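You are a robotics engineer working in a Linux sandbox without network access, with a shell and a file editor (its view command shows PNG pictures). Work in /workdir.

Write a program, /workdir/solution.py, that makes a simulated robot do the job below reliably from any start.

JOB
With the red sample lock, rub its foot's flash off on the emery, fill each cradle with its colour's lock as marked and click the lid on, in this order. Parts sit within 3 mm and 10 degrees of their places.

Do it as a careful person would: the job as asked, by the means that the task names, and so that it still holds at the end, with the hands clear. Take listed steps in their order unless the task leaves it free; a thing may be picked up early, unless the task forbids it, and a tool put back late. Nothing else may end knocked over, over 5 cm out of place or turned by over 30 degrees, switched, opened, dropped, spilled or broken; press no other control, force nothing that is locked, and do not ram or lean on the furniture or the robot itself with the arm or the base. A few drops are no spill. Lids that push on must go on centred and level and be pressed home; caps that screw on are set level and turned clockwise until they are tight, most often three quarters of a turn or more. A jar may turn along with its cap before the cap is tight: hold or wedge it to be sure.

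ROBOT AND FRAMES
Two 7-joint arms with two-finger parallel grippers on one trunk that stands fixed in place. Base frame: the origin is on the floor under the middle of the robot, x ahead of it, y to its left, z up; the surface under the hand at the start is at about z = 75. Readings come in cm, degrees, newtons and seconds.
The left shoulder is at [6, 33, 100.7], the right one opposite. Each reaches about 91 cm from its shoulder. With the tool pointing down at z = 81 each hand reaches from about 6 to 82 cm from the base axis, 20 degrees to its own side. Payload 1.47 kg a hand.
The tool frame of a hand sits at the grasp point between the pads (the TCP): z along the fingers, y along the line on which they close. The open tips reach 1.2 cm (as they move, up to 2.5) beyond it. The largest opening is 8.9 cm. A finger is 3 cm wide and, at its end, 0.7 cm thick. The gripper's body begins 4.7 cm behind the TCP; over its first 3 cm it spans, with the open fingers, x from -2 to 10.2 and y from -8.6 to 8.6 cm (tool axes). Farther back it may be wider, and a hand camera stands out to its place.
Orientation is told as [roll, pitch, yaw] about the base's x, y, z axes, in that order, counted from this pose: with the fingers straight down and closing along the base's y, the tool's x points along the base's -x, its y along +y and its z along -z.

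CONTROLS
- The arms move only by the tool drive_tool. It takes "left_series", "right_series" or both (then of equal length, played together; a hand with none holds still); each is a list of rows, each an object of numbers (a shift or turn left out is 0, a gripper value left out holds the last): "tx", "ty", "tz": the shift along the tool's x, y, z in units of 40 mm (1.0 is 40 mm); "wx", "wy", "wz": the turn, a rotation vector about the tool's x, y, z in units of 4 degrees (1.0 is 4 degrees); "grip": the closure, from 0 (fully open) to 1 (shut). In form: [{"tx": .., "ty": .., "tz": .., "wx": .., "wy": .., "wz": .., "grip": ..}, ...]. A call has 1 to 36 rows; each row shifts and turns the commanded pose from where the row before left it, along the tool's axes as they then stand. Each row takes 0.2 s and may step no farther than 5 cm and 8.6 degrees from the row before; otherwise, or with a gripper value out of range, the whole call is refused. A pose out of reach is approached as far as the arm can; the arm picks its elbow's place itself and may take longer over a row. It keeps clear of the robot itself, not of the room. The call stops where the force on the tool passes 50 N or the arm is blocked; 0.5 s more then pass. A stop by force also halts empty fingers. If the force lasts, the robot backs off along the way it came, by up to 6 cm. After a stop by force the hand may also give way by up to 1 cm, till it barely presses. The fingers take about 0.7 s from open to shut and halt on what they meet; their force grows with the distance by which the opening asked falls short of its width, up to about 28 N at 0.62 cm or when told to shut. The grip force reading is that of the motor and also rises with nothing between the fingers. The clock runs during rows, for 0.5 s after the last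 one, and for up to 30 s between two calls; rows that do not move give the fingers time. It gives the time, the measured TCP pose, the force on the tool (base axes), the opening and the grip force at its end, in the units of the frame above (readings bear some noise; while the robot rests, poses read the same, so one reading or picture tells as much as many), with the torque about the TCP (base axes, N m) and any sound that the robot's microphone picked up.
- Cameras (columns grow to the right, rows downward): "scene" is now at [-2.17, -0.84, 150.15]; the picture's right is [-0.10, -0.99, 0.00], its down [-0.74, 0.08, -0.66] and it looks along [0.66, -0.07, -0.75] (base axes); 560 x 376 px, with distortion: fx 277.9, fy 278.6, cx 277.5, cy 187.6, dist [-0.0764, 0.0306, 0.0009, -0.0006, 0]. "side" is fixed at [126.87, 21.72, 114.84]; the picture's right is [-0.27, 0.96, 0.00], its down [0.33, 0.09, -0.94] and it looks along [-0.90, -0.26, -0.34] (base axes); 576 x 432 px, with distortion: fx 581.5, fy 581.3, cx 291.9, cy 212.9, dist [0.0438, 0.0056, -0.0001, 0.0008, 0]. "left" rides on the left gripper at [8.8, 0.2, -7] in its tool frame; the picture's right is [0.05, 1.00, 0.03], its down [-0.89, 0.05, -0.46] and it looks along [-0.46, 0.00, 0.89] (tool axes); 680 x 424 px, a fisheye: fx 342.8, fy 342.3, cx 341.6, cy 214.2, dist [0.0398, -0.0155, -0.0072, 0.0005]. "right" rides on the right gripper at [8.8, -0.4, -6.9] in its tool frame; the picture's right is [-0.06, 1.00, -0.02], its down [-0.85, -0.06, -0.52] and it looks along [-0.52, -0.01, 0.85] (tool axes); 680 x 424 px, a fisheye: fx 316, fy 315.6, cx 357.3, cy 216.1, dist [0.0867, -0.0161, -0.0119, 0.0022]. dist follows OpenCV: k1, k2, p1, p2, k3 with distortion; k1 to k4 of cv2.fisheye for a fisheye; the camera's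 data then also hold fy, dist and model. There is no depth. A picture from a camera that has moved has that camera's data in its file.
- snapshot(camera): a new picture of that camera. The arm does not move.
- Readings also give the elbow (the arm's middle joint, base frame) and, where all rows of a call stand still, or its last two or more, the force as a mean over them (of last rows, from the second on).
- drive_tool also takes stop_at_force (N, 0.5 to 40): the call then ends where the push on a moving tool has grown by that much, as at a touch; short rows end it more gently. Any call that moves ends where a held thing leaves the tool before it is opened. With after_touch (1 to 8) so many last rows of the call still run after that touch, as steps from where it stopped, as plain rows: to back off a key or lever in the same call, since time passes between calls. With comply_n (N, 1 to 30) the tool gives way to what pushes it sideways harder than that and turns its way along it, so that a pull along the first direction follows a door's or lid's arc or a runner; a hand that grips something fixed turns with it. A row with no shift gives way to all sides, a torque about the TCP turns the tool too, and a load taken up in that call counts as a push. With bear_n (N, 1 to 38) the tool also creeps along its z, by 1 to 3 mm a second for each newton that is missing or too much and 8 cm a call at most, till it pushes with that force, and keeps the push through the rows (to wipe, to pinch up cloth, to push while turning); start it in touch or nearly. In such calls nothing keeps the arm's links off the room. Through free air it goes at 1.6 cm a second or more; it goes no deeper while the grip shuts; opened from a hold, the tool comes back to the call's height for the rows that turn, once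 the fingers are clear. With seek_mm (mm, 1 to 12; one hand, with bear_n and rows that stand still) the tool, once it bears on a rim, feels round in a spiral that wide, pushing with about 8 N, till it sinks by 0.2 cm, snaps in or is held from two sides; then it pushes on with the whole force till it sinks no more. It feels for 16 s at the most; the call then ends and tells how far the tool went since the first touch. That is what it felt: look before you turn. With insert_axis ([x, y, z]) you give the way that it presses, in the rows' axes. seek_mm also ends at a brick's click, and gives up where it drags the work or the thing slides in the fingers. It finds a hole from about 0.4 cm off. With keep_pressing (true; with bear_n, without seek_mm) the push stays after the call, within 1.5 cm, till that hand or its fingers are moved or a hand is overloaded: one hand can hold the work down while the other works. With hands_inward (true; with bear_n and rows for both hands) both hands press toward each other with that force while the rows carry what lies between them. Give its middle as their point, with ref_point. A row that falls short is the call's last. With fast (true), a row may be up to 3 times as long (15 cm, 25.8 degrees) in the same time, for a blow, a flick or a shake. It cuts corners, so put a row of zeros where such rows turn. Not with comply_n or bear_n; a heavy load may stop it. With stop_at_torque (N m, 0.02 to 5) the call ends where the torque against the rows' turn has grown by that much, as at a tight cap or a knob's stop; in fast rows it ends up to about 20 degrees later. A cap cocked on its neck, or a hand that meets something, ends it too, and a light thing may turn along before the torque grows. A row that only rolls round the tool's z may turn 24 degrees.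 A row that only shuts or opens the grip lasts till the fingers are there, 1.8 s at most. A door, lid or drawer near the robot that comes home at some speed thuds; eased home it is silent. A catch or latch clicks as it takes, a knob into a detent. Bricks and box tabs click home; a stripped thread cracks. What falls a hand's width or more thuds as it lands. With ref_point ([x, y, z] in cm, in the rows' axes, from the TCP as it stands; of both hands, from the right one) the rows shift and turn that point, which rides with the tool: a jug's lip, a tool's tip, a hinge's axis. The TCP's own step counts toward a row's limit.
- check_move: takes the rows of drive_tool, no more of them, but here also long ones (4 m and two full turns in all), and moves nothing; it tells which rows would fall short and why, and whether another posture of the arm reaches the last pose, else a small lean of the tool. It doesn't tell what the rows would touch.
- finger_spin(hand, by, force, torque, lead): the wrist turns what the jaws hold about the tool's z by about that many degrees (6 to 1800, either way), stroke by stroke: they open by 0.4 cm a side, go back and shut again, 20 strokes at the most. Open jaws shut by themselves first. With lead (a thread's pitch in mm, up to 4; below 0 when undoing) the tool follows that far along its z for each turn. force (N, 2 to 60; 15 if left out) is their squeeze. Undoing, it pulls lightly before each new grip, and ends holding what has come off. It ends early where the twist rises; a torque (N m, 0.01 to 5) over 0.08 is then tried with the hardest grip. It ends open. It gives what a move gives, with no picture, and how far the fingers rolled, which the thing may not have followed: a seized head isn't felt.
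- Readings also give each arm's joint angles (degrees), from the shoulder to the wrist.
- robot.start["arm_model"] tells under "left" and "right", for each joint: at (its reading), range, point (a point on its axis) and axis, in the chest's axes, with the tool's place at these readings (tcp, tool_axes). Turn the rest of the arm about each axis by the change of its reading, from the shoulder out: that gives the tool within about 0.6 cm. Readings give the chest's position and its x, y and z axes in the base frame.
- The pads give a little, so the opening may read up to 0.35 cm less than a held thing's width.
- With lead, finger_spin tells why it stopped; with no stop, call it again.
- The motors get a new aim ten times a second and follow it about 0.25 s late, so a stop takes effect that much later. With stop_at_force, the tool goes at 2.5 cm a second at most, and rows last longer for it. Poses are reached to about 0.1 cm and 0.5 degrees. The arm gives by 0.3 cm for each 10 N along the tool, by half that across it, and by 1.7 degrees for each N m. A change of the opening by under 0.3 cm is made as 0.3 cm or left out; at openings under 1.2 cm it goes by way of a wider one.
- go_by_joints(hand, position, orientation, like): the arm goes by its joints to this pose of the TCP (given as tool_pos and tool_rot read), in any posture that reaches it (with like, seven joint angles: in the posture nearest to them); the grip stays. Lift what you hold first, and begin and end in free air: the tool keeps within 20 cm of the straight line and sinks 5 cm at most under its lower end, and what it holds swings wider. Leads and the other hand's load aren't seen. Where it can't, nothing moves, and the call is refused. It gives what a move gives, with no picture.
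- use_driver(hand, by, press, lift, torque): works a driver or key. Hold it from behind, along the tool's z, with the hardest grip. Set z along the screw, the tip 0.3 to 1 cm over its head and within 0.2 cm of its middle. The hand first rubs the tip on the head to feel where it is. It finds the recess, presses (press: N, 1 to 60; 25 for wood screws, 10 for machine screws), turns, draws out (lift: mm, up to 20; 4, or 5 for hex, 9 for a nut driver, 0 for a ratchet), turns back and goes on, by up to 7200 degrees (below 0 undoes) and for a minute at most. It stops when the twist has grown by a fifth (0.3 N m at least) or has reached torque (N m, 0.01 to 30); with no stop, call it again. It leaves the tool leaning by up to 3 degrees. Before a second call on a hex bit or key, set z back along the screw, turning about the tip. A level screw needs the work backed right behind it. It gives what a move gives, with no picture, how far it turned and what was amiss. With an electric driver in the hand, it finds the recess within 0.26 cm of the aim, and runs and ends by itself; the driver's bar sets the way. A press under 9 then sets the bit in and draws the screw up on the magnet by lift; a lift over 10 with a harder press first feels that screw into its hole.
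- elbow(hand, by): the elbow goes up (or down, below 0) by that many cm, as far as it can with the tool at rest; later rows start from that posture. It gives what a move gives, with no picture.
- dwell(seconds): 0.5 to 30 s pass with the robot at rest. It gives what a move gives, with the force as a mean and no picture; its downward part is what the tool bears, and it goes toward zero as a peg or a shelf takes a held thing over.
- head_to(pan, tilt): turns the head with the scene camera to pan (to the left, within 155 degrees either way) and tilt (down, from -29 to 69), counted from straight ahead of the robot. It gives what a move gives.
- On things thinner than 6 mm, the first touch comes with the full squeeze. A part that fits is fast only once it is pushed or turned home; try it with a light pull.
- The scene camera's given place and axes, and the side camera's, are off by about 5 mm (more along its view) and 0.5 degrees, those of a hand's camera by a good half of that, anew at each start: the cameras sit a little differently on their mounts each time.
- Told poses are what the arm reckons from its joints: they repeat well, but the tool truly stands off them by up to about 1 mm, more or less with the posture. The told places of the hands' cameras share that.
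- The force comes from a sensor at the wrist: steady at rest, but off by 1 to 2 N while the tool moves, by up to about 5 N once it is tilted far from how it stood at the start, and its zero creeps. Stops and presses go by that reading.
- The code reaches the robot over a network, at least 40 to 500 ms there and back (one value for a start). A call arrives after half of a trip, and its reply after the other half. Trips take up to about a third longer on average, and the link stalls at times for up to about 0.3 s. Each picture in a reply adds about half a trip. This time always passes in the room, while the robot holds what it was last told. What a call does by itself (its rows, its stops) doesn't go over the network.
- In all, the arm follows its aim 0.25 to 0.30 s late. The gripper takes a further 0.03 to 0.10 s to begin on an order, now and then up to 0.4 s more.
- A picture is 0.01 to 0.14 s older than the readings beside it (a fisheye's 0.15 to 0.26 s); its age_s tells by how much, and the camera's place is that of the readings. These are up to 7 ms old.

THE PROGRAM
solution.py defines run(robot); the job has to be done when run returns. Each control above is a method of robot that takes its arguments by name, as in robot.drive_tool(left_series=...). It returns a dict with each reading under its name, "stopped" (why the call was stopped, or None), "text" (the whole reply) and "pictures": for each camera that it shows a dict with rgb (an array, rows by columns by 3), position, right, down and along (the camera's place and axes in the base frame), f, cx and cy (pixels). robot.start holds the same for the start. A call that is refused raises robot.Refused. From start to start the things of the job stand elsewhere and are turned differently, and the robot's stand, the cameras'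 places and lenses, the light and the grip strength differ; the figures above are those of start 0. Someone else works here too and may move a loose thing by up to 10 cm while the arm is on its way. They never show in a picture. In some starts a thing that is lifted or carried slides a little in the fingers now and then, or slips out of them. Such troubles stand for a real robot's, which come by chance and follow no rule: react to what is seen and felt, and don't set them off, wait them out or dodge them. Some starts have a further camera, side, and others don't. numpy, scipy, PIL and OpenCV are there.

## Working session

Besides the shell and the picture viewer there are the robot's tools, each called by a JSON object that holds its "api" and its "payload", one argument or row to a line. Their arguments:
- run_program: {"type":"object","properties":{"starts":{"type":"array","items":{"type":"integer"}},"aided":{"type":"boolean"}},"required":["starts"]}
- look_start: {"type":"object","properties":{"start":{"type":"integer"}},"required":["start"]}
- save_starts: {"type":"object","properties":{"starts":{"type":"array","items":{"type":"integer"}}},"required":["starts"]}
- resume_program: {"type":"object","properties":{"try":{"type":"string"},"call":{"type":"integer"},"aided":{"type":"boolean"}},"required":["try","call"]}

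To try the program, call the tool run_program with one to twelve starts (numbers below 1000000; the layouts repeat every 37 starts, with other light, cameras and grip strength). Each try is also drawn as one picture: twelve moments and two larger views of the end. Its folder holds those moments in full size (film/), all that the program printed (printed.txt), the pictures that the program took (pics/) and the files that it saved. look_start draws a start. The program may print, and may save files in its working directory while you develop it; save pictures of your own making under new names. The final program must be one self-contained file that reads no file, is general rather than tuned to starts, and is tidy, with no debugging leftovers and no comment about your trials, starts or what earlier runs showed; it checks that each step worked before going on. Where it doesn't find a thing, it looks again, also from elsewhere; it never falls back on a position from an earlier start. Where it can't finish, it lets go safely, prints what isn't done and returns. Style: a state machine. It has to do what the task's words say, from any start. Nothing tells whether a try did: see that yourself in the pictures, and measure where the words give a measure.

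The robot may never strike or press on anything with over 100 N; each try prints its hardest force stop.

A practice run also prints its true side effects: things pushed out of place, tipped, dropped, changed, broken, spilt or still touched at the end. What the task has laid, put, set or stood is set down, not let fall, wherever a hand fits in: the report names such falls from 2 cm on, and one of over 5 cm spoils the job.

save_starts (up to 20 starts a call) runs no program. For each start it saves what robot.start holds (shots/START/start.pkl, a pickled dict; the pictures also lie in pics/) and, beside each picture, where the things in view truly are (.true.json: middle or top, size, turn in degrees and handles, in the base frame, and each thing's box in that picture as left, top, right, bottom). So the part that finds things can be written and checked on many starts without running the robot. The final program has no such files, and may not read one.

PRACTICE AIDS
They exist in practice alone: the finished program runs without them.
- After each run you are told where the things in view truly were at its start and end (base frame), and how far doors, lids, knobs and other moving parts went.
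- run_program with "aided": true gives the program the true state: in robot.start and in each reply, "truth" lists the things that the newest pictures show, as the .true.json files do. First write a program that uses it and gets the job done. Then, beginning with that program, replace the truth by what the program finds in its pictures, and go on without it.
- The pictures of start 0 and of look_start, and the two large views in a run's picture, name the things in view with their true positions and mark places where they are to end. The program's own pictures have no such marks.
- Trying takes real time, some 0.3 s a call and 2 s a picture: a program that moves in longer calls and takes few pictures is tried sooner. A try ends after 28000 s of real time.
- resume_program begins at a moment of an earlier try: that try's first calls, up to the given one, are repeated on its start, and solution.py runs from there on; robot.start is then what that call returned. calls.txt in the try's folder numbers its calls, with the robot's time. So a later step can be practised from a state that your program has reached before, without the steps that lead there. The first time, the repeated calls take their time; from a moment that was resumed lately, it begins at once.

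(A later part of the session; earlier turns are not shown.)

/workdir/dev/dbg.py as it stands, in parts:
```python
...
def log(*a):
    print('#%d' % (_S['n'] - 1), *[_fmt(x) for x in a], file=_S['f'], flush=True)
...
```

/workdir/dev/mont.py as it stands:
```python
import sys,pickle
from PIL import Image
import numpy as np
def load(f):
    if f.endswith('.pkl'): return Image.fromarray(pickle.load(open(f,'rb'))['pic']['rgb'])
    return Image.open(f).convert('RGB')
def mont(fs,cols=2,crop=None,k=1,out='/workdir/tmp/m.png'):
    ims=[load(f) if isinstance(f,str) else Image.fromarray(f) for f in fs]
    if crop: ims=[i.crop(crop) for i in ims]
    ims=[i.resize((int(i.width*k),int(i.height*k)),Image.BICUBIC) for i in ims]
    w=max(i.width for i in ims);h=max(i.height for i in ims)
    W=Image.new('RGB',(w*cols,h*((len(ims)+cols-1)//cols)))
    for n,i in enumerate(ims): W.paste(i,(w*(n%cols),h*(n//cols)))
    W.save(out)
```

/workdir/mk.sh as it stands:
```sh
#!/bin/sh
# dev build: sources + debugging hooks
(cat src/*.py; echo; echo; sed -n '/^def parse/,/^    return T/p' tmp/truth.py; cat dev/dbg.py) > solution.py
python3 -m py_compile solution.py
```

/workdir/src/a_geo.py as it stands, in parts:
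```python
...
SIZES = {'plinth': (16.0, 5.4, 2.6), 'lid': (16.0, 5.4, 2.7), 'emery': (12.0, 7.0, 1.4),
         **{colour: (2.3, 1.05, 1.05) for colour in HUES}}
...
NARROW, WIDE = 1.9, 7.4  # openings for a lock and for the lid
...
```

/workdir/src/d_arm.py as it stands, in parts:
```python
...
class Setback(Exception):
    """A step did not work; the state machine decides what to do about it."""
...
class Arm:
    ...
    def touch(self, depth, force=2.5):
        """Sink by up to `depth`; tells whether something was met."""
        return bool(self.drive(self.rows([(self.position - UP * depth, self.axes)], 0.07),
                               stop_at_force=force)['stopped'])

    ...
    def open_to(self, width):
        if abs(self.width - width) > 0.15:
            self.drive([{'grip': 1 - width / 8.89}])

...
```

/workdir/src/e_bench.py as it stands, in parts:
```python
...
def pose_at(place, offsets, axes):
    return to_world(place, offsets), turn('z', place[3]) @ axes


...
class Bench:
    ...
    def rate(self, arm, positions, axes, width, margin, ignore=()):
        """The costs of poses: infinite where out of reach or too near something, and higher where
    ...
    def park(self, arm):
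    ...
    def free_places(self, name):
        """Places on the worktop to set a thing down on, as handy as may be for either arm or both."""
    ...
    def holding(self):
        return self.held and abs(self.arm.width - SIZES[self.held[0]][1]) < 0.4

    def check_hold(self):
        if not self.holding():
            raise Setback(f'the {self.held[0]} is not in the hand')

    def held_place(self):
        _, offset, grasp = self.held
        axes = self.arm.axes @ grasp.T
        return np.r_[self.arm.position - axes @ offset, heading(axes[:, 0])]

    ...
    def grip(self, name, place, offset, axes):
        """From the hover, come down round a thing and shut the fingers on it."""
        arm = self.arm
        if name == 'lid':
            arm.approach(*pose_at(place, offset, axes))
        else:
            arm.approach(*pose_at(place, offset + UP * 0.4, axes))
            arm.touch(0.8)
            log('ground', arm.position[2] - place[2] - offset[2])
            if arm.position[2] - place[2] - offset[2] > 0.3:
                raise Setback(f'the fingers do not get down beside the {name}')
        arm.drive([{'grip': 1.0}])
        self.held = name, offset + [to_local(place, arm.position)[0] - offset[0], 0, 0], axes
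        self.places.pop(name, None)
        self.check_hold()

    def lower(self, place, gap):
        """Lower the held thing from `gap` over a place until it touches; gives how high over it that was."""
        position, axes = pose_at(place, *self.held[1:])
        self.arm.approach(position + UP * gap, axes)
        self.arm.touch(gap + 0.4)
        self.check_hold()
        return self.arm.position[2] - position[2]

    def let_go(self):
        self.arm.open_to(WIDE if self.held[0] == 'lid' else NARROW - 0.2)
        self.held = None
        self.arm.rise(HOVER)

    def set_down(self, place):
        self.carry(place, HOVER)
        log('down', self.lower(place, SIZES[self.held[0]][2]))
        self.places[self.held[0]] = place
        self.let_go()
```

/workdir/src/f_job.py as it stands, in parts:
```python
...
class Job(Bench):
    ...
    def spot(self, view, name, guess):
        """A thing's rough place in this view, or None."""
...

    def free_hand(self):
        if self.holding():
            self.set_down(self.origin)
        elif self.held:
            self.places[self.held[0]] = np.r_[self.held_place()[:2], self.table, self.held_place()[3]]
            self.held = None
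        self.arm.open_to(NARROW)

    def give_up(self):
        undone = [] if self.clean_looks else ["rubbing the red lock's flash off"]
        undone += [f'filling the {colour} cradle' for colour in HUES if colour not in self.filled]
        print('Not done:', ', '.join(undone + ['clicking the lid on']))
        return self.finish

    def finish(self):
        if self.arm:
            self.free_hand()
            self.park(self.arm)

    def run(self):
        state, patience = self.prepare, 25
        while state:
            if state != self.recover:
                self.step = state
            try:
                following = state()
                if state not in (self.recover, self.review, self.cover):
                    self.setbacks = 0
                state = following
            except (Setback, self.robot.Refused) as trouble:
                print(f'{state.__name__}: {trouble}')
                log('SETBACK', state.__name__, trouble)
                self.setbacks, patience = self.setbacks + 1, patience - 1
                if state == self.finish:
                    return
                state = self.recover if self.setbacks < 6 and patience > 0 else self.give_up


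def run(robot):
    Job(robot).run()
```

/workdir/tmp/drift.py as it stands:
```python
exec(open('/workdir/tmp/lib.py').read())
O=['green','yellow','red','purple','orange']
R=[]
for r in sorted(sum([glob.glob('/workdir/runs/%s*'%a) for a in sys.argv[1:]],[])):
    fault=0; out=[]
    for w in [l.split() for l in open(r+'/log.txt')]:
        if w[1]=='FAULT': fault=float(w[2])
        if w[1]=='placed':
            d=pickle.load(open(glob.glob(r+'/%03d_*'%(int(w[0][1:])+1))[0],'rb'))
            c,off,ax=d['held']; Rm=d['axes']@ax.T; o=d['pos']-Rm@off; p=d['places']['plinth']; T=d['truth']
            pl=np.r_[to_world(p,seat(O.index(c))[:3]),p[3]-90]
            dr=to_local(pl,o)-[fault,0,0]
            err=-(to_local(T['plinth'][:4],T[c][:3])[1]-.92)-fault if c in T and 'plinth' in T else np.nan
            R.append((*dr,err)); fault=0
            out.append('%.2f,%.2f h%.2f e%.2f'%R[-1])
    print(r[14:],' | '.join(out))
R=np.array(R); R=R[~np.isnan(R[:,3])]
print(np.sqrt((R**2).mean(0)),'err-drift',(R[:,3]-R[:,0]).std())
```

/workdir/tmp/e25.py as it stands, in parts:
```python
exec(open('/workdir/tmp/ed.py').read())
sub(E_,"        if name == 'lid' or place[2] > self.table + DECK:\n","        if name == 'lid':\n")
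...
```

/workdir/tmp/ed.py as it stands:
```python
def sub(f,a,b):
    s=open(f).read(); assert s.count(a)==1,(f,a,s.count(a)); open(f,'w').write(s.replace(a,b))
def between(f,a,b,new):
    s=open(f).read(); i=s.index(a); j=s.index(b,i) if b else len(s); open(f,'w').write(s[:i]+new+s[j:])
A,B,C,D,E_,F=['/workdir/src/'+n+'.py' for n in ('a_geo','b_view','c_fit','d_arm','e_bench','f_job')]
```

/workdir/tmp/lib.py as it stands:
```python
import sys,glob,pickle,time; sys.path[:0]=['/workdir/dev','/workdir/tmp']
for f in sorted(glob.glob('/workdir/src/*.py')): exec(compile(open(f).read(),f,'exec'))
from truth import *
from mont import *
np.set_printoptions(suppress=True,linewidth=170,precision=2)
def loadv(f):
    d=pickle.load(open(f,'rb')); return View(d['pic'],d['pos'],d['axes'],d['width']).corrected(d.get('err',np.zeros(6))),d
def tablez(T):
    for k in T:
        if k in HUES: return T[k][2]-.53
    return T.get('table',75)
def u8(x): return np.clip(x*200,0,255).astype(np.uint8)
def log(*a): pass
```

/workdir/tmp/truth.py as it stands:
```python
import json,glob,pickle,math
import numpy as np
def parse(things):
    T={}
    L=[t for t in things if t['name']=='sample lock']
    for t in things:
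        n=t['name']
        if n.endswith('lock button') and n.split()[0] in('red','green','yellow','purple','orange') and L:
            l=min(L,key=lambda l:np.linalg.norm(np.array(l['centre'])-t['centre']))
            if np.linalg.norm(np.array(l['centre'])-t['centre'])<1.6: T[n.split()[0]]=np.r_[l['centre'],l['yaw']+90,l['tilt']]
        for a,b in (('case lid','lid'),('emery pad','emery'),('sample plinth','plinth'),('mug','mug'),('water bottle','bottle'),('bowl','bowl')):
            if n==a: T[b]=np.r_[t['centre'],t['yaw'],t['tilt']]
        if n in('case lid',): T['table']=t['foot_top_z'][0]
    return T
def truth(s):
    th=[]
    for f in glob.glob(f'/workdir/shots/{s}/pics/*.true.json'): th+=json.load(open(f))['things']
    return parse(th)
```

```bash
cd /workdir && for s in 21; do grep -E "FAULT|seated2|SETBACK|MOVED|placed|route|CALL|ground|second plinth" runs/024_start$s/log.txt | cut -c1-150 | head -40| tr '\n' ';'; echo; echo; done; python3 - <<'EOF'
exec(open('/workdir/tmp/lib.py').read())
W=[]
for f in sorted(glob.glob('/workdir/runs/02*/*.pkl')):
    if 'fill-<' in f or 'rub-<' in f or 'cover-<' in f:
        d=pickle.load(open(f,'rb'))
        if d['held']: W.append(d['width'])
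W=np.array(W); print(np.percentile(W[W<3],[0,5,50,95,100]),np.percentile(W[W>3],[0,5,50,95,100]))
EOF
grep CALL runs/024_start21/log.txt | awk '{print $(NF-3),$(NF-2),$(NF-1),$NF}'; python3 tmp/drift.py 024; grep -h ground runs/024*/log.txt | tr '\n' ' '
```

```text
#17 route red left 4 None;#18 ground 0.11;#19 second plinth [-0.02 -0.05 0.02 0.03] 0.74;#19 FAULT 0.40;#19 placed red 0.40;#22 second plinth [0.05 -0.02 0.03 -0.02] 0.74;#22 seated2 red 0.77 0.35;#22 ground -0.16;#22 SETBACK review the red did not sit right;#24 MOVED red [45.90 38.40 77.50 181.00 78.00] [31.20 39.10 75.90 64.00 90.00];#25 route red left 4 None;#26 ground 0.10;#27 second plinth [-0.02 -0.06 -0.05 -0.00] 0.72;#27 placed red 0.29;#30 route orange left 7 None;#31 ground 0.10;#32 second plinth [0.01 -0.08 -0.10 -0.17] 0.76;#32 FAULT -0.40;#32 placed orange 0.49;#35 second plinth [-0.02 0.03 -0.03 0.01] 0.74;#35 seated2 orange 0.36 -0.30;#35 ground -0.06;#35 SETBACK review the orange did not sit right;#35 CALL None | stopped in row 8 (left hand): the force on the tool changed by as much as was asked; the commanded pose now lies on the row's line, as;#35 SETBACK recover something is in the way;#35 CALL None | stopped in row 8 (left hand): the force on the tool changed by as much as was asked; the commanded pose now lies on the row's line, as;#35 SETBACK recover something is in the way;#35 CALL None | stopped in row 8 (left hand): the force on the tool changed by as much as was asked; the commanded pose now lies on the row's line, as;#35 SETBACK recover something is in the way;#35 CALL None | stopped in row 8 (left hand): the force on the tool changed by as much as was asked; the commanded pose now lies on the row's line, as;#35 SETBACK recover something is in the way;#35 CALL None | stopped in row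 8 (left hand): the force on the tool changed by as much as was asked; the commanded pose now lies on the row's line, as;#35 SETBACK recover something is in the way;#35 CALL None | stopped in row 8 (left hand): the force on the tool changed by as much as was asked; the commanded pose now lies on the row's line, as;#35 SETBACK finish something is in the way;

[1.06 1.06 1.08 1.09 1.09] [5.38 5.38 5.4  5.41 5.44]
[33.35 31.88 79.90] 1.32
[33.31 31.82 79.89] 1.32
[33.36 31.81 79.89] 1.36
[33.28 31.79 79.88] 1.41
[33.32 31.81 79.87] 1.41
[33.36 31.81 79.87] 1.41
024_start19 -0.40,-0.04 h0.62 e-0.18 | 0.04,-0.02 h0.60 e0.04 | 0.43,-0.04 h0.59 e0.11 | -0.04,-0.01 h0.40 e-0.15 | -0.31,-0.07 h0.67 e-0.05 | 0.05,-0.01 h0.40 e0.06 | 0.28,-0.06 h0.52 e-0.01
024_start21 -0.42,0.07 h0.59 e0.02 | -0.00,-0.04 h0.39 e0.02 | 0.43,-0.07 h0.57 e0.02
024_start23 -0.37,-0.09 h0.59 e0.04 | -0.02,-0.01 h0.39 e-0.00 | 0.38,0.12 h0.66 e-0.00 | -0.08,-0.03 h0.41 e-0.01 | -0.32,-0.03 h0.51 e-0.14 | -0.03,-0.02 h0.39 e0.04
[0.28 0.06 0.53 0.08] err-drift 0.2545061075102289
#12 ground -0.05 #18 ground -0.06 #25 ground -0.06 #29 ground 0.02 #33 ground -0.05 #40 ground -0.06 #46 ground -0.10 #50 ground -0.07 #57 ground -0.04 #18 ground 0.11 #22 ground -0.16 #26 ground 0.10 #31 ground 0.10 #35 ground -0.06 #14 ground 0.04 #18 ground -0.08 #22 ground 0.02 #27 ground 0.02 #32 ground 0.01 #37 ground 0.00 #42 ground 0.03 #44 ground 0.02 
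```

```bash
cd /workdir && cat > tmp/e26.py <<'EOF'
exec(open('/workdir/tmp/ed.py').read())
sub(E_,"return self.held and abs(self.arm.width - SIZES[self.held[0]][1]) < 0.4","return self.held and -0.35 < self.arm.width - 1.03 * SIZES[self.held[0]][1] < 0.1")
sub(E_,"        log('down', self.lower(place, SIZES[self.held[0]][2]))\n","        self.lower(place, SIZES[self.held[0]][2])\n")
between(F,"    def free_hand(self):","    def give_up",'''    def free_hand(self):
        """Put the held thing back where it came from or, if that has failed, on a free spot."""
        if self.holding():
            name, *grasp = self.held
            places = self.free_places(name) if self.origin is None else [self.origin]
            self.origin = None
            if not places:
                raise Setback(f'no room for the {name}')
            poses = map(np.array, zip(*(pose_at(place, *grasp) for place in places)))
            self.set_down(places[self.rate(self.arm, *poses, self.arm.width, 0.5)[0].argmin()])
        elif self.held:
            self.places[self.held[0]] = np.r_[self.held_place()[:2], self.table, self.held_place()[3]]
            self.held = None
        self.arm.open_to(NARROW)

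''')
between(F,"    def finish(self):","    def run(self):",'''    def finish(self):
        if self.holding():
            self.arm.touch(self.held_place()[2] - self.table + 0.3)
            self.let_go()
        if self.arm:
            self.park(self.arm)

''')
sub(E_,'''        self.places.pop(name, None)
        self.check_hold()
''','''        self.places.pop(name, None)
        if not self.holding():
            self.let_go()
            raise Setback(f'the fingers did not shut on the {name}')
''')
EOF
python3 tmp/e26.py; python3 - <<'EOF'
exec(open('/workdir/tmp/ed.py').read())
sub(E_,'''        self.places.pop(name, None)
        if not self.holding():
            self.let_go()
            raise Setback(f'the fingers did not shut on the {name}')
''','''        if not self.holding():
            self.let_go()
            raise Setback(f'the fingers did not shut on the {name}')
        self.places.pop(name, None)
''')
EOF
./mk.sh
```

```text
(no output)
```

{"api": "run_program", "payload": {
  "starts": [11,13,15,16,17,18,19,20,21,22,23,24],
  "aided": true
}}

```text
start 11: the program ran to its end; ended at 1042 s after 495 calls; force stops 0; side effects: none; picture: runs/025_start11/film.png
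truly, at the start (base frame, cm): sample lock middle [71.9, 24.0, 74.6], turned -58.0 degrees; sample lock middle [65.8, 9.9, 74.6], turned -88.0 degrees; sample lock middle [59.6, 1.8, 74.6], turned 155.0 degrees; sample lock middle [73.2, 18.6, 74.6], turned -121.0 degrees; sample lock middle [68.9, 13.5, 74.6], turned -27.0 degrees; case lid middle [55.5, -10.8, 75.4], turned -30.0 degrees; yellow lock button middle [59.1, 0.7, 74.6], slid to -0.0 (shut 0.0, open 0.4); orange lock button middle [69.4, 14.5, 74.6], slid to -0.0 (shut 0.0, open 0.4); green lock button middle [66.9, 9.9, 74.6], slid to -0.0 (shut 0.0, open 0.4); red lock button middle [72.9, 24.6, 74.6], slid to -0.0 (shut 0.0, open 0.4); mug middle [57.0, -34.4, 78.7], turned -145.0 degrees; purple lock button middle [74.1, 18.0, 74.6], slid to -0.0 (shut 0.0, open 0.4); lid middle [64.2, -42.4, 95.0], turned 99.0 degrees; sample plinth middle [73.4, 4.4, 75.0], turned -123.0 degrees; cord lock button middle [79.5, -9.9, 74.6], slid to -0.0 (shut 0.0, open 0.4); water bottle middle [64.2, -42.4, 84.7], turned 99.0 degrees
truly, at the end (base frame, cm): sample lock middle [74.5, 4.0, 76.0], turned 60.0 degrees; sample lock middle [77.4, 8.8, 76.0], turned 59.0 degrees; sample lock middle [75.9, 6.4, 76.0], turned 62.0 degrees; sample lock middle [73.0, 1.6, 76.0], turned 60.0 degrees; sample lock middle [71.6, -1.0, 76.0], turned 59.0 degrees; case lid middle [73.7, 4.5, 75.7], turned 59.0 degrees; lid middle [64.2, -42.4, 95.0], turned 99.0 degrees; mug middle [57.0, -34.4, 78.7], turned -145.0 degrees; water bottle middle [64.2, -42.4, 84.7], turned 99.0 degrees
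truly, parts that move: yellow lock button slides from 0 (shut) to 4 (open) mm: -0 at the start, -0 to -0 on the way, -0 at the end; orange lock button slides from 0 (shut) to 4 (open) mm: -0 at the start, -0 to -0 on the way, -0 at the end; green lock button slides from 0 (shut) to 4 (open) mm: -0 at the start, -0 to -0 on the way, -0 at the end; red lock button slides from 0 (shut) to 4 (open) mm: -0 at the start, -0 to -0 on the way, -0 at the end; purple lock button slides from 0 (shut) to 4 (open) mm: -0 at the start, -0 to -0 on the way, -0 at the end; cord lock button slides from 0 (shut) to 4 (open) mm: -0 at the start, -0 to -0 on the way, -0 at the end

start 13: the program ran to its end; ended at 782 s after 409 calls; force stops 0; side effects: none; picture: runs/025_start13/film.png
truly, at the start (base frame, cm): sample lock middle [70.3, 23.3, 75.1], turned -60.0 degrees; sample lock middle [57.8, 8.8, 75.1], turned -104.0 degrees; sample lock middle [60.9, 7.4, 75.1], turned 128.0 degrees; sample lock middle [66.1, 12.4, 75.1], turned 177.0 degrees; sample lock middle [60.4, 12.7, 75.1], turned -46.0 degrees; case lid middle [52.4, -14.5, 75.9], turned 178.0 degrees; orange lock button middle [61.2, 13.5, 75.1], slid to -0.0 (shut 0.0, open 0.4); green lock button middle [58.9, 8.5, 75.1], slid to -0.0 (shut 0.0, open 0.4); yellow lock button middle [60.0, 6.7, 75.1], slid to -0.0 (shut 0.0, open 0.4); red lock button middle [71.3, 23.9, 75.1], slid to -0.0 (shut 0.0, open 0.4); purple lock button middle [66.0, 11.3, 75.1], slid to -0.0 (shut 0.0, open 0.4); lid middle [53.9, -41.6, 95.5], turned 64.0 degrees; mug middle [44.2, -37.0, 79.6], turned -130.0 degrees; sample plinth middle [65.6, 3.5, 75.5], turned -138.0 degrees; bowl middle [61.5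, -28.6, 76.8], turned 92.0 degrees; water bottle middle [53.9, -41.6, 85.2], turned 64.0 degrees
truly, at the end (base frame, cm): sample lock middle [66.4, 2.7, 76.5], turned 44.0 degrees; sample lock middle [70.4, 6.4, 76.5], turned 43.0 degrees; sample lock middle [68.5, 4.6, 76.5], turned 42.0 degrees; sample lock middle [64.3, 0.9, 76.5], turned 42.0 degrees; sample lock middle [62.1, -1.2, 76.5], turned 42.0 degrees; case lid middle [65.7, 3.3, 76.2], turned 42.0 degrees; lid middle [53.9, -41.6, 95.5], turned 64.0 degrees; mug middle [44.2, -37.0, 79.6], turned -130.0 degrees; water bottle middle [53.9, -41.6, 85.2], turned 64.0 degrees
truly, parts that move: orange lock button slides from 0 (shut) to 4 (open) mm: -0 at the start, -0 to -0 on the way, -0 at the end; green lock button slides from 0 (shut) to 4 (open) mm: -0 at the start, -0 to -0 on the way, -0 at the end; yellow lock button slides from 0 (shut) to 4 (open) mm: -0 at the start, -0 to -0 on the way, -0 at the end; red lock button slides from 0 (shut) to 4 (open) mm: -0 at the start, -0 to -0 on the way, -0 at the end; purple lock button slides from 0 (shut) to 4 (open) mm: -0 at the start, -0 to -0 on the way, -0 at the end; cord lock button slides from 0 (shut) to 4 (open) mm: -0 at the start, -0 to -0 on the way, -0 at the end

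start 15: the program ran to its end; ended at 2166 s after 832 calls; force stops 0; side effects: none; picture: runs/025_start15/film.png
truly, at the start (base frame, cm): sample lock middle [33.7, 51.7, 75.4], turned -60.0 degrees; sample lock middle [35.0, 33.8, 75.4], turned -74.0 degrees; sample lock middle [39.6, 24.8, 75.4], turned 165.0 degrees; sample lock middle [41.5, 47.8, 75.4], turned -85.0 degrees; sample lock middle [39.0, 51.5, 75.4], turned -21.0 degrees; case lid middle [43.8, 13.0, 76.2], turned -109.0 degrees; mug middle [60.5, 1.5, 79.7], turned -86.0 degrees; red lock button middle [34.6, 52.2, 75.4], slid to -0.0 (shut 0.0, open 0.4); orange lock button middle [39.4, 52.6, 75.4], slid to -0.0 (shut 0.0, open 0.4); lid middle [74.9, 1.8, 95.9], turned 124.0 degrees; purple lock button middle [42.7, 47.9, 75.4], slid to -0.0 (shut 0.0, open 0.4); yellow lock button middle [39.3, 23.7, 75.4], slid to -0.0 (shut 0.0, open 0.4); emery pad middle [48.4, 57.5, 75.6], turned -94.0 degrees; green lock button middle [36.1, 34.1, 75.4], slid to -0.0 (shut 0.0, open 0.4); water bottle middle [74.9, 1.8, 85.5], turned 124.0 degrees; sample plinth middle [49.7, 38.9, 75.8], turned -97.0 degrees
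truly, at the end (base frame, cm): sample lock middle [50.9, 38.7, 76.8], turned 83.0 degrees; sample lock middle [51.5, 44.4, 76.8], turned 83.0 degrees; sample lock middle [51.2, 41.6, 76.8], turned 82.0 degrees; sample lock middle [50.6, 36.0, 76.8], turned 83.0 degrees; sample lock middle [50.2, 33.3, 76.8], turned 84.0 degrees; case lid middle [49.9, 38.9, 76.5], turned -97.0 degrees; yellow lock button middle [50.1, 41.7, 76.8], slid to -0.0 (shut 0.0, open 0.4); green lock button middle [50.4, 44.5, 76.8], slid to -0.0 (shut 0.0, open 0.4); red lock button middle [49.8, 38.8, 76.8], slid to -0.0 (shut 0.0, open 0.4); purple lock button middle [49.5, 36.2, 76.8], slid to -0.0 (shut 0.0, open 0.4); orange lock button middle [49.1, 33.4, 76.8], slid to -0.0 (shut 0.0, open 0.4); sample plinth middle [49.9, 38.9, 75.8], turned -97.0 degrees; emery pad middle [48.4, 57.6, 75.6], turned -94.0 degrees; springless cord lock middle [60.5, 47.7, 75.4], turned 69.0 degrees; cord lock button middle [60.9, 48.8, 75.4], slid to -0.0 (shut 0.0, open 0.4)
truly, parts that move: red lock button slides from 0 (shut) to 4 (open) mm: -0 at the start, -0 to -0 on the way, -0 at the end; orange lock button slides from 0 (shut) to 4 (open) mm: -0 at the start, -0 to -0 on the way, -0 at the end; purple lock button slides from 0 (shut) to 4 (open) mm: -0 at the start, -0 to -0 on the way, -0 at the end; yellow lock button slides from 0 (shut) to 4 (open) mm: -0 at the start, -0 to -0 on the way, -0 at the end; green lock button slides from 0 (shut) to 4 (open) mm: -0 at the start, -0 to -0 on the way, -0 at the end; cord lock button slides from 0 (shut) to 4 (open) mm: -0 at the start, -0 to -0 on the way, -0 at the end
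The red lock's foot still shows a pale spot after long rubbing.

start 16: the program ran to its end; ended at 748 s after 353 calls; force stops 0; side effects: none; picture: runs/025_start16/film.png
truly, at the start (base frame, cm): sample lock middle [43.0, 33.7, 76.0], turned -18.0 degrees; sample lock middle [46.8, 39.8, 76.0], turned -103.0 degrees; sample lock middle [48.3, 26.1, 76.0], turned -171.0 degrees; sample lock middle [52.0, 41.1, 76.0], turned -97.0 degrees; sample lock middle [51.2, 35.7, 76.0], turned 15.0 degrees; case lid middle [57.5, 12.9, 76.8], turned 129.0 degrees; mug middle [65.4, -5.9, 80.6], turned -142.0 degrees; yellow lock button middle [48.5, 24.9, 76.0], slid to -0.0 (shut 0.0, open 0.4); lid middle [76.9, -8.0, 96.5], turned 99.0 degrees; water bottle middle [76.9, -8.0, 86.1], turned 99.0 degrees; red lock button middle [43.3, 34.7, 76.0], slid to -0.0 (shut 0.0, open 0.4); bowl middle [77.9, 5.4, 77.6], turned 75.0 degrees; green lock button middle [47.9, 39.6, 76.0], slid to -0.0 (shut 0.0, open 0.4); sample plinth middle [58.8, 33.8, 76.4], turned -87.0 degrees; orange lock button middle [50.9, 36.8, 76.0], slid to -0.0 (shut 0.0, open 0.4); purple lock button middle [53.1, 41.0, 76.0], slid to -0.0 (shut 0.0, open 0.4)
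truly, at the end (base frame, cm): sample lock middle [59.9, 34.0, 77.4], turned 93.0 degrees; sample lock middle [59.5, 39.5, 77.4], turned 93.0 degrees; sample lock middle [59.7, 36.8, 77.4], turned 93.0 degrees; sample lock middle [60.0, 31.1, 77.4], turned 92.0 degrees; sample lock middle [60.2, 28.4, 77.4], turned 93.0 degrees; case lid middle [58.9, 33.9, 77.1], turned -87.0 degrees; green lock button middle [58.4, 39.4, 77.4], slid to -0.0 (shut 0.0, open 0.4); yellow lock button middle [58.6, 36.7, 77.4], slid to -0.0 (shut 0.0, open 0.4); red lock button middle [58.8, 33.9, 77.4], slid to -0.0 (shut 0.0, open 0.4); purple lock button middle [58.8, 31.1, 77.4], slid to -0.0 (shut 0.0, open 0.4); sample plinth middle [58.9, 33.9, 76.4], turned -87.0 degrees; emery pad middle [61.0, 53.6, 76.2], turned -46.0 degrees; orange lock button middle [59.1, 28.4, 77.4], slid to -0.0 (shut 0.0, open 0.4)
truly, parts that move: yellow lock button slides from 0 (shut) to 4 (open) mm: -0 at the start, -0 to -0 on the way, -0 at the end; red lock button slides from 0 (shut) to 4 (open) mm: -0 at the start, -0 to -0 on the way, -0 at the end; green lock button slides from 0 (shut) to 4 (open) mm: -0 at the start, -0 to -0 on the way, -0 at the end; orange lock button slides from 0 (shut) to 4 (open) mm: -0 at the start, -0 to -0 on the way, -0 at the end; purple lock button slides from 0 (shut) to 4 (open) mm: -0 at the start, -0 to -0 on the way, -0 at the end; cord lock button slides from 0 (shut) to 4 (open) mm: -0 at the start, -0 to -0 on the way, -0 at the end

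start 17: the program ran to its end; ended at 876 s after 360 calls; force stops 0; side effects: none; picture: runs/025_start17/film.png
truly, at the start (base frame, cm): sample lock middle [37.3, 58.3, 74.7], turned -30.0 degrees; sample lock middle [45.3, 31.1, 74.7], turned -77.0 degrees; sample lock middle [32.9, 34.3, 74.7], turned 178.0 degrees; sample lock middle [39.2, 52.0, 74.7], turned -121.0 degrees; sample lock middle [51.3, 32.1, 74.7], turned 43.0 degrees; case lid middle [55.0, 19.4, 75.5], turned -103.0 degrees; purple lock button middle [40.2, 51.4, 74.7], slid to -0.0 (shut 0.0, open 0.4); sample plinth middle [47.9, 44.1, 75.1], turned -48.0 degrees; red lock button middle [37.9, 59.3, 74.7], slid to -0.0 (shut 0.0, open 0.4); lid middle [72.1, 1.1, 95.2], turned 106.0 degrees; mug middle [59.1, 3.1, 78.6], turned -104.0 degrees; yellow lock button middle [32.9, 33.2, 74.7], slid to -0.0 (shut 0.0, open 0.4); green lock button middle [46.4, 31.4, 74.7], slid to -0.0 (shut 0.0, open 0.4); emery pad middle [53.4, 60.6, 74.9], turned -99.0 degrees; orange lock button middle [50.6, 32.9, 74.7], slid to -0.0 (shut 0.0, open 0.4); springless cord lock middle [61.0, 51.4, 74.7], turned 63.0 degrees
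truly, at the end (base frame, cm): sample lock middle [48.9, 44.8, 76.1], turned 132.0 degrees; sample lock middle [45.0, 49.0, 76.1], turned 131.0 degrees; sample lock middle [47.0, 46.9, 76.1], turned 134.0 degrees; sample lock middle [50.6, 42.7, 76.1], turned 132.0 degrees; sample lock middle [52.5, 40.7, 76.1], turned 132.0 degrees; case lid middle [48.1, 44.2, 75.8], turned 132.0 degrees; green lock button middle [44.1, 48.2, 76.1], slid to -0.0 (shut 0.0, open 0.4); yellow lock button middle [46.1, 46.1, 76.1], slid to -0.0 (shut 0.0, open 0.4); red lock button middle [48.0, 44.0, 76.1], slid to -0.0 (shut 0.0, open 0.4); purple lock button middle [49.8, 42.0, 76.1], slid to -0.0 (shut 0.0, open 0.4); sample plinth middle [48.1, 44.2, 75.1], turned -48.0 degrees; orange lock button middle [51.6, 40.0, 76.1], slid to -0.0 (shut 0.0, open 0.4); emery pad middle [53.5, 60.6, 74.9], turned -99.0 degrees
truly, parts that move: purple lock button slides from 0 (shut) to 4 (open) mm: -0 at the start, -0 to -0 on the way, -0 at the end; red lock button slides from 0 (shut) to 4 (open) mm: -0 at the start, -0 to -0 on the way, -0 at the end; yellow lock button slides from 0 (shut) to 4 (open) mm: -0 at the start, -0 to -0 on the way, -0 at the end; green lock button slides from 0 (shut) to 4 (open) mm: -0 at the start, -0 to -0 on the way, -0 at the end; orange lock button slides from 0 (shut) to 4 (open) mm: -0 at the start, -0 to -0 on the way, -0 at the end; cord lock button slides from 0 (shut) to 4 (open) mm: -0 at the start, -0 to -0 on the way, -0 at the end

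start 18: the program ran to its end; ended at 800 s after 375 calls; force stops 0; side effects: none; picture: runs/025_start18/film.png
truly, at the start (base frame, cm): sample lock middle [64.2, 23.1, 76.3], turned -98.0 degrees; sample lock middle [55.5, 7.9, 76.3], turned -144.0 degrees; sample lock middle [50.4, 10.8, 76.3], turned 157.0 degrees; sample lock middle [56.3, 15.7, 76.3], turned -180.0 degrees; sample lock middle [60.3, 10.7, 76.3], turned -67.0 degrees; case lid middle [49.0, -3.2, 77.2], turned -146.0 degrees; yellow lock button middle [50.0, 9.8, 76.3], slid to -0.0 (shut 0.0, open 0.4); purple lock button middle [56.3, 14.6, 76.3], slid to -0.0 (shut 0.0, open 0.4); green lock button middle [56.2, 7.0, 76.3], slid to -0.0 (shut 0.0, open 0.4); orange lock button middle [61.3, 11.1, 76.3], slid to -0.0 (shut 0.0, open 0.4); red lock button middle [65.3, 23.0, 76.3], slid to -0.0 (shut 0.0, open 0.4); mug middle [43.8, -35.1, 80.9], turned -149.0 degrees; lid middle [53.5, -42.5, 96.8], turned 63.0 degrees; sample plinth middle [68.2, 3.8, 76.8], turned -178.0 degrees; bowl middle [61.2, -31.3, 78.1], turned 29.0 degrees; water bottle middle [53.5, -42.5, 86.5], turned 63.0 degrees
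truly, at the end (base frame, cm): sample lock middle [68.4, 2.8, 77.8], turned 2.0 degrees; sample lock middle [73.9, 3.0, 77.8], turned 2.0 degrees; sample lock middle [71.2, 2.9, 77.8], turned 4.0 degrees; sample lock middle [65.5, 2.7, 77.8], turned 2.0 degrees; sample lock middle [62.7, 2.6, 77.8], turned 2.0 degrees; case lid middle [68.2, 3.7, 77.5], turned 2.0 degrees; lid middle [53.5, -42.5, 96.8], turned 63.0 degrees; mug middle [43.8, -35.1, 80.9], turned -149.0 degrees; water bottle middle [53.5, -42.5, 86.5], turned 63.0 degrees; marker pen middle [62.1, -51.7, 76.7], turned 123.0 degrees; bowl middle [61.2, -31.3, 78.1], turned 29.0 degrees
truly, parts that move: yellow lock button slides from 0 (shut) to 4 (open) mm: -0 at the start, -0 to -0 on the way, -0 at the end; purple lock button slides from 0 (shut) to 4 (open) mm: -0 at the start, -0 to -0 on the way, -0 at the end; green lock button slides from 0 (shut) to 4 (open) mm: -0 at the start, -0 to -0 on the way, -0 at the end; orange lock button slides from 0 (shut) to 4 (open) mm: -0 at the start, -0 to -0 on the way, -0 at the end; red lock button slides from 0 (shut) to 4 (open) mm: -0 at the start, -0 to -0 on the way, -0 at the end; cord lock button slides from 0 (shut) to 4 (open) mm: -0 at the start, -0 to -0 on the way, -0 at the end

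start 19: the program ran to its end; ended at 765 s after 370 calls; force stops 0; side effects: none; picture: runs/025_start19/film.png
truly, at the start (base frame, cm): sample lock middle [65.4, 3.5, 74.6], turned -76.0 degrees; sample lock middle [55.4, -3.4, 74.6], turned -146.0 degrees; sample lock middle [58.4, -1.4, 74.6], turned 146.0 degrees; sample lock middle [69.3, 1.2, 74.6], turned 165.0 degrees; sample lock middle [60.6, -8.5, 74.6], turned -22.0 degrees; case lid middle [49.5, -27.5, 75.4], turned -156.0 degrees; yellow lock button middle [57.8, -2.4, 74.6], slid to -0.0 (shut 0.0, open 0.4); green lock button middle [56.1, -4.3, 74.6], slid to -0.0 (shut 0.0, open 0.4); red lock button middle [66.5, 3.8, 74.6], slid to -0.0 (shut 0.0, open 0.4); orange lock button middle [61.0, -7.4, 74.6], slid to -0.0 (shut 0.0, open 0.4); purple lock button middle [69.0, 0.1, 74.6], slid to -0.0 (shut 0.0, open 0.4); sample plinth middle [67.3, -13.1, 75.0], turned -125.0 degrees; mug middle [48.1, -49.0, 78.5], turned -169.0 degrees; cord lock button middle [71.4, -27.4, 74.6], slid to -0.0 (shut 0.0, open 0.4); lid middle [52.8, -60.0, 95.1], turned 76.0 degrees; cord lock middle [72.5, -27.5, 74.6], turned -6.0 degrees
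truly, at the end (base frame, cm): sample lock middle [68.2, -13.6, 76.0], turned 55.0 degrees; sample lock middle [71.4, -9.1, 76.0], turned 55.0 degrees; sample lock middle [69.8, -11.3, 76.0], turned 54.0 degrees; sample lock middle [66.7, -15.8, 76.0], turned 51.0 degrees; sample lock middle [65.1, -18.1, 76.0], turned 54.0 degrees; case lid middle [67.5, -13.0, 75.7], turned 55.0 degrees; lid middle [52.8, -60.0, 95.1], turned 76.0 degrees; mug middle [48.1, -49.0, 78.5], turned -169.0 degrees; water bottle middle [52.8, -60.0, 84.7], turned 76.0 degrees; bowl middle [62.5, -49.4, 76.3], turned 44.0 degrees
truly, parts that move: yellow lock button slides from 0 (shut) to 4 (open) mm: -0 at the start, -0 to -0 on the way, -0 at the end; green lock button slides from 0 (shut) to 4 (open) mm: -0 at the start, -0 to -0 on the way, -0 at the end; red lock button slides from 0 (shut) to 4 (open) mm: -0 at the start, -0 to -0 on the way, -0 at the end; orange lock button slides from 0 (shut) to 4 (open) mm: -0 at the start, -0 to -0 on the way, -0 at the end; purple lock button slides from 0 (shut) to 4 (open) mm: -0 at the start, -0 to -0 on the way, -0 at the end; cord lock button slides from 0 (shut) to 4 (open) mm: -0 at the start, -0 to -0 on the way, -0 at the end

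start 20: the program ran to its end; ended at 706 s after 354 calls; force stops 0; side effects: none; picture: runs/025_start20/film.png
truly, at the start (base frame, cm): sample lock middle [64.9, 16.4, 76.2], turned -79.0 degrees; sample lock middle [63.2, 3.5, 76.2], turned -102.0 degrees; sample lock middle [50.4, -0.1, 76.2], turned 176.0 degrees; sample lock middle [60.7, 14.1, 76.2], turned -144.0 degrees; sample lock middle [57.2, 4.5, 76.2], turned -35.0 degrees; case lid middle [50.5, -16.4, 77.0], turned -23.0 degrees; yellow lock button middle [50.3, -1.2, 76.2], slid to -0.0 (shut 0.0, open 0.4); purple lock button middle [61.4, 13.2, 76.2], slid to -0.0 (shut 0.0, open 0.4); red lock button middle [66.0, 16.6, 76.2], slid to -0.0 (shut 0.0, open 0.4); orange lock button middle [57.8, 5.5, 76.2], slid to -0.0 (shut 0.0, open 0.4); green lock button middle [64.3, 3.2, 76.2], slid to -0.0 (shut 0.0, open 0.4); mug middle [50.0, -36.9, 80.5], turned -161.0 degrees; sample plinth middle [70.7, 2.2, 76.6], turned -84.0 degrees; bowl middle [68.2, -29.6, 77.8], turned -5.0 degrees; cord lock button middle [77.2, -12.8, 76.2], slid to -0.0 (shut 0.0, open 0.4); emery pad middle [81.9, 20.6, 76.3], turned -176.0 degrees
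truly, at the end (base frame, cm): sample lock middle [71.8, 2.2, 77.6], turned 97.0 degrees; sample lock middle [71.2, 7.7, 77.6], turned 97.0 degrees; sample lock middle [71.5, 5.0, 77.6], turned 96.0 degrees; sample lock middle [72.1, -0.7, 77.6], turned 96.0 degrees; sample lock middle [72.3, -3.4, 77.6], turned 96.0 degrees; case lid middle [70.8, 2.0, 77.3], turned -84.0 degrees; lid middle [62.9, -46.2, 96.6], turned 70.0 degrees; mug middle [50.0, -36.9, 80.5], turned -161.0 degrees; water bottle middle [62.9, -46.2, 86.3], turned 70.0 degrees
truly, parts that move: yellow lock button slides from 0 (shut) to 4 (open) mm: -0 at the start, -0 to -0 on the way, -0 at the end; purple lock button slides from 0 (shut) to 4 (open) mm: -0 at the start, -0 to -0 on the way, -0 at the end; red lock button slides from 0 (shut) to 4 (open) mm: -0 at the start, -0 to -0 on the way, -0 at the end; orange lock button slides from 0 (shut) to 4 (open) mm: -0 at the start, -0 to -0 on the way, -0 at the end; green lock button slides from 0 (shut) to 4 (open) mm: -0 at the start, -0 to -0 on the way, -0 at the end; cord lock button slides from 0 (shut) to 4 (open) mm: -0 at the start, -0 to -0 on the way, -0 at the end

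start 21: the program ran to its end; ended at 2202 s after 869 calls; force stops 0; side effects: none; picture: runs/025_start21/film.png
truly, at the start (base frame, cm): sample lock middle [31.0, 38.8, 75.9], turned -26.0 degrees; sample lock middle [36.4, 40.0, 75.9], turned -40.0 degrees; sample lock middle [40.3, 23.4, 75.9], turned -172.0 degrees; sample lock middle [34.5, 43.5, 75.9], turned -80.0 degrees; sample lock middle [33.2, 32.2, 75.9], turned 11.0 degrees; case lid middle [45.7, 11.1, 76.7], turned -23.0 degrees; mug middle [60.1, 0.0, 80.2], turned -105.0 degrees; lid middle [72.0, -4.4, 96.4], turned 111.0 degrees; purple lock button middle [35.6, 43.7, 75.9], slid to -0.0 (shut 0.0, open 0.4); green lock button middle [37.1, 40.9, 75.9], slid to -0.0 (shut 0.0, open 0.4); emery pad middle [50.9, 52.0, 76.1], turned -135.0 degrees; sample plinth middle [45.3, 38.4, 76.3], turned -89.0 degrees; yellow lock button middle [40.5, 22.3, 75.9], slid to -0.0 (shut 0.0, open 0.4); red lock button middle [31.5, 39.8, 75.9], slid to -0.0 (shut 0.0, open 0.4); water bottle middle [72.0, -4.4, 86.0], turned 111.0 degrees; bowl middle [69.1, 10.6, 77.5], turned 112.0 degrees
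truly, at the end (base frame, cm): sample lock middle [46.5, 38.6, 77.4], turned 91.0 degrees; sample lock middle [46.3, 44.3, 77.4], turned 91.0 degrees; sample lock middle [46.4, 41.4, 77.4], turned 91.0 degrees; sample lock middle [46.5, 35.9, 77.4], turned 91.0 degrees; sample lock middle [46.5, 33.2, 77.3], turned 91.0 degrees; case lid middle [45.5, 38.6, 77.1], turned 91.0 degrees; green lock button middle [45.2, 44.2, 77.4], slid to -0.0 (shut 0.0, open 0.4); yellow lock button middle [45.3, 41.3, 77.4], slid to -0.0 (shut 0.0, open 0.4); red lock button middle [45.4, 38.6, 77.4], slid to -0.0 (shut 0.0, open 0.4); purple lock button middle [45.4, 35.9, 77.4], slid to -0.0 (shut 0.0, open 0.4); sample plinth middle [45.5, 38.6, 76.3], turned -89.0 degrees; orange lock button middle [45.3, 33.1, 77.3], slid to -0.0 (shut 0.0, open 0.4); emery pad middle [51.0, 52.0, 76.1], turned -135.0 degrees; springless cord lock middle [57.8, 45.3, 75.9], turned 67.0 degrees; cord lock button middle [58.3, 46.4, 75.9], slid to -0.0 (shut 0.0, open 0.4); cord lock button middle [59.8, 41.9, 75.9], slid to -0.0 (shut 0.0, open 0.4)
truly, parts that move: purple lock button slides from 0 (shut) to 4 (open) mm: -0 at the start, -0 to -0 on the way, -0 at the end; green lock button slides from 0 (shut) to 4 (open) mm: -0 at the start, -0 to -0 on the way, -0 at the end; yellow lock button slides from 0 (shut) to 4 (open) mm: -0 at the start, -0 to -0 on the way, -0 at the end; red lock button slides from 0 (shut) to 4 (open) mm: -0 at the start, -0 to -0 on the way, -0 at the end; orange lock button slides from 0 (shut) to 4 (open) mm: -0 at the start, -0 to -0 on the way, -0 at the end; cord lock button slides from 0 (shut) to 4 (open) mm: -0 at the start, -0 to -0 on the way, -0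 at the end
The red lock's foot still shows a pale spot after long rubbing.

start 22: the program ran to its end; ended at 721 s after 356 calls; force stops 0; side effects: none; picture: runs/025_start22/film.png
truly, at the start (base frame, cm): sample lock middle [42.4, 38.5, 75.5], turned -15.0 degrees; sample lock middle [42.8, 31.0, 75.5], turned -43.0 degrees; sample lock middle [44.7, 17.4, 75.5], turned 178.0 degrees; sample lock middle [39.2, 33.6, 75.5], turned -104.0 degrees; sample lock middle [50.3, 43.1, 75.5], turned -16.0 degrees; case lid middle [53.5, 13.4, 76.4], turned -68.0 degrees; yellow lock button middle [44.6, 16.2, 75.5], slid to -0.0 (shut 0.0, open 0.4); mug middle [65.4, -4.0, 79.7], turned -79.0 degrees; red lock button middle [42.6, 39.6, 75.5], slid to -0.0 (shut 0.0, open 0.4); orange lock button middle [50.6, 44.2, 75.5], slid to -0.0 (shut 0.0, open 0.4); purple lock button middle [40.3, 33.3, 75.5], slid to -0.0 (shut 0.0, open 0.4); lid middle [75.1, -10.5, 96.0], turned 79.0 degrees; green lock button middle [43.5, 31.9, 75.5], slid to -0.0 (shut 0.0, open 0.4); sample plinth middle [56.0, 33.3, 76.0], turned -146.0 degrees; water bottle middle [75.1, -10.5, 85.7], turned 79.0 degrees; emery pad middle [61.6, 47.9, 75.7], turned -78.0 degrees
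truly, at the end (base frame, cm): sample lock middle [57.0, 32.5, 77.0], turned 35.0 degrees; sample lock middle [61.6, 35.8, 77.0], turned 36.0 degrees; sample lock middle [59.3, 34.2, 77.0], turned 35.0 degrees; sample lock middle [54.6, 30.9, 77.0], turned 35.0 degrees; sample lock middle [52.5, 29.4, 77.0], turned 35.0 degrees; case lid middle [56.5, 33.3, 76.7], turned 35.0 degrees; orange lock button middle [51.8, 30.3, 77.0], slid to -0.0 (shut 0.0, open 0.4); purple lock button middle [54.0, 31.9, 77.0], slid to -0.0 (shut 0.0, open 0.4); red lock button middle [56.4, 33.5, 77.0], slid to -0.0 (shut 0.0, open 0.4); yellow lock button middle [58.7, 35.1, 77.0], slid to -0.0 (shut 0.0, open 0.4); sample plinth middle [56.5, 33.3, 76.0], turned -145.0 degrees; green lock button middle [60.9, 36.8, 77.0], slid to -0.0 (shut 0.0, open 0.4); emery pad middle [61.6, 48.0, 75.7], turned -78.0 degrees
truly, parts that move: yellow lock button slides from 0 (shut) to 4 (open) mm: -0 at the start, -0 to -0 on the way, -0 at the end; red lock button slides from 0 (shut) to 4 (open) mm: -0 at the start, -0 to -0 on the way, -0 at the end; orange lock button slides from 0 (shut) to 4 (open) mm: -0 at the start, -0 to -0 on the way, -0 at the end; purple lock button slides from 0 (shut) to 4 (open) mm: -0 at the start, -0 to -0 on the way, -0 at the end; green lock button slides from 0 (shut) to 4 (open) mm: -0 at the start, -0 to -0 on the way, -0 at the end; cord lock button slides from 0 (shut) to 4 (open) mm: -0 at the start, -0 to -0 on the way, -0 at the end

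start 23: the program ran to its end; ended at 1085 s after 584 calls; force stops 0; side effects: none; picture: runs/025_start23/film.png
truly, at the start (base frame, cm): sample lock middle [72.5, 23.4, 74.8], turned -46.0 degrees; sample lock middle [57.4, -3.0, 74.8], turned -92.0 degrees; sample lock middle [59.6, 12.5, 74.8], turned 160.0 degrees; sample lock middle [74.2, 15.4, 74.8], turned -132.0 degrees; sample lock middle [64.1, 9.8, 74.8], turned -16.0 degrees; case lid middle [55.2, -15.0, 75.6], turned -71.0 degrees; green lock button middle [58.5, -3.0, 74.8], slid to -0.0 (shut 0.0, open 0.4); mug middle [50.1, -32.6, 78.9], turned -175.0 degrees; yellow lock button middle [59.2, 11.5, 74.8], slid to -0.0 (shut 0.0, open 0.4); orange lock button middle [64.4, 10.9, 74.8], slid to -0.0 (shut 0.0, open 0.4); lid middle [61.7, -44.6, 95.2], turned 67.0 degrees; bowl middle [65.8, -33.8, 76.6], turned 18.0 degrees; sample plinth middle [72.2, 3.5, 75.2], turned -109.0 degrees; cord lock button middle [77.3, -11.9, 74.8], slid to -0.0 (shut 0.0, open 0.4); cord lock middle [78.4, -11.9, 74.8], turned -2.0 degrees; water bottle middle [61.7, -44.6, 84.9], turned 67.0 degrees
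truly, at the end (base frame, cm): sample lock middle [73.1, 3.2, 76.2], turned 72.0 degrees; sample lock middle [74.9, 8.5, 76.2], turned 71.0 degrees; sample lock middle [74.0, 5.8, 76.2], turned 72.0 degrees; sample lock middle [72.2, 0.6, 76.2], turned 72.0 degrees; sample lock middle [71.3, -2.1, 76.2], turned 72.0 degrees; case lid middle [72.3, 3.4, 75.9], turned -109.0 degrees; lid middle [61.7, -44.6, 95.2], turned 67.0 degrees; mug middle [50.1, -32.6, 78.9], turned -175.0 degrees; water bottle middle [61.7, -44.6, 84.9], turned 67.0 degrees
truly, parts that move: green lock button slides from 0 (shut) to 4 (open) mm: -0 at the start, -0 to -0 on the way, -0 at the end; yellow lock button slides from 0 (shut) to 4 (open) mm: -0 at the start, -0 to -0 on the way, -0 at the end; orange lock button slides from 0 (shut) to 4 (open) mm: -0 at the start, -0 to -0 on the way, -0 at the end; cord lock button slides from 0 (shut) to 4 (open) mm: -0 at the start, -0 to -0 on the way, -0 at the end; purple lock button slides from 0 (shut) to 4 (open) mm: -0 at the start, -0 to -0 on the way, -0 at the end; red lock button slides from 0 (shut) to 4 (open) mm: -0 at the start, -0 to -0 on the way, -0 at the end

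start 24: the program ran to its end; ended at 773 s after 386 calls; force stops 0; side effects: none; picture: runs/025_start24/film.png
truly, at the start (base frame, cm): sample lock middle [70.1, -0.8, 76.1], turned -83.0 degrees; sample lock middle [55.5, -10.6, 76.1], turned -137.0 degrees; sample lock middle [55.1, -5.5, 76.1], turned 140.0 degrees; sample lock middle [62.8, -8.7, 76.1], turned -138.0 degrees; sample lock middle [59.7, -6.7, 76.1], turned -47.0 degrees; case lid middle [53.1, -28.1, 77.0], turned 33.0 degrees; yellow lock button middle [54.3, -6.4, 76.1], slid to -0.0 (shut 0.0, open 0.4); green lock button middle [56.2, -11.4, 76.1], slid to -0.0 (shut 0.0, open 0.4); orange lock button middle [60.5, -5.9, 76.1], slid to -0.0 (shut 0.0, open 0.4); lid middle [58.5, -58.6, 96.6], turned 20.0 degrees; bowl middle [60.2, -45.5, 77.8], turned 31.0 degrees; purple lock button middle [63.5, -9.5, 76.1], slid to -0.0 (shut 0.0, open 0.4); sample plinth middle [67.6, -14.3, 76.6], turned -150.0 degrees; mug middle [43.8, -55.2, 80.7], turned -144.0 degrees; red lock button middle [71.3, -0.6, 76.1], slid to -0.0 (shut 0.0, open 0.4); cord lock middle [72.4, -30.2, 76.1], turned -7.0 degrees
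truly, at the end (base frame, cm): sample lock middle [68.3, -14.7, 77.6], turned 31.0 degrees; sample lock middle [73.1, -11.7, 77.6], turned 31.0 degrees; sample lock middle [70.9, -13.1, 77.5], turned 31.0 degrees; sample lock middle [65.8, -16.0, 77.5], turned 31.0 degrees; sample lock middle [63.6, -17.3, 77.5], turned 31.0 degrees; case lid middle [67.9, -13.8, 77.3], turned 31.0 degrees; mug middle [43.8, -55.2, 80.7], turned -144.0 degrees; lid middle [58.5, -58.6, 96.6], turned 20.0 degrees; water bottle middle [58.5, -58.6, 86.3], turned 20.0 degrees; bowl middle [60.2, -45.5, 77.8], turned 31.0 degrees
truly, parts that move: yellow lock button slides from 0 (shut) to 4 (open) mm: -0 at the start, -0 to -0 on the way, -0 at the end; green lock button slides from 0 (shut) to 4 (open) mm: -0 at the start, -0 to -0 on the way, -0 at the end; orange lock button slides from 0 (shut) to 4 (open) mm: -0 at the start, -0 to -0 on the way, -0 at the end; purple lock button slides from 0 (shut) to 4 (open) mm: -0 at the start, -0 to -0 on the way, -0 at the end; red lock button slides from 0 (shut) to 4 (open) mm: -0 at the start, -0 to -0 on the way, -0 at the end; cord lock button slides from 0 (shut) to 4 (open) mm: -0 at the start, -0 to -0 on the way, -0 at the end
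```

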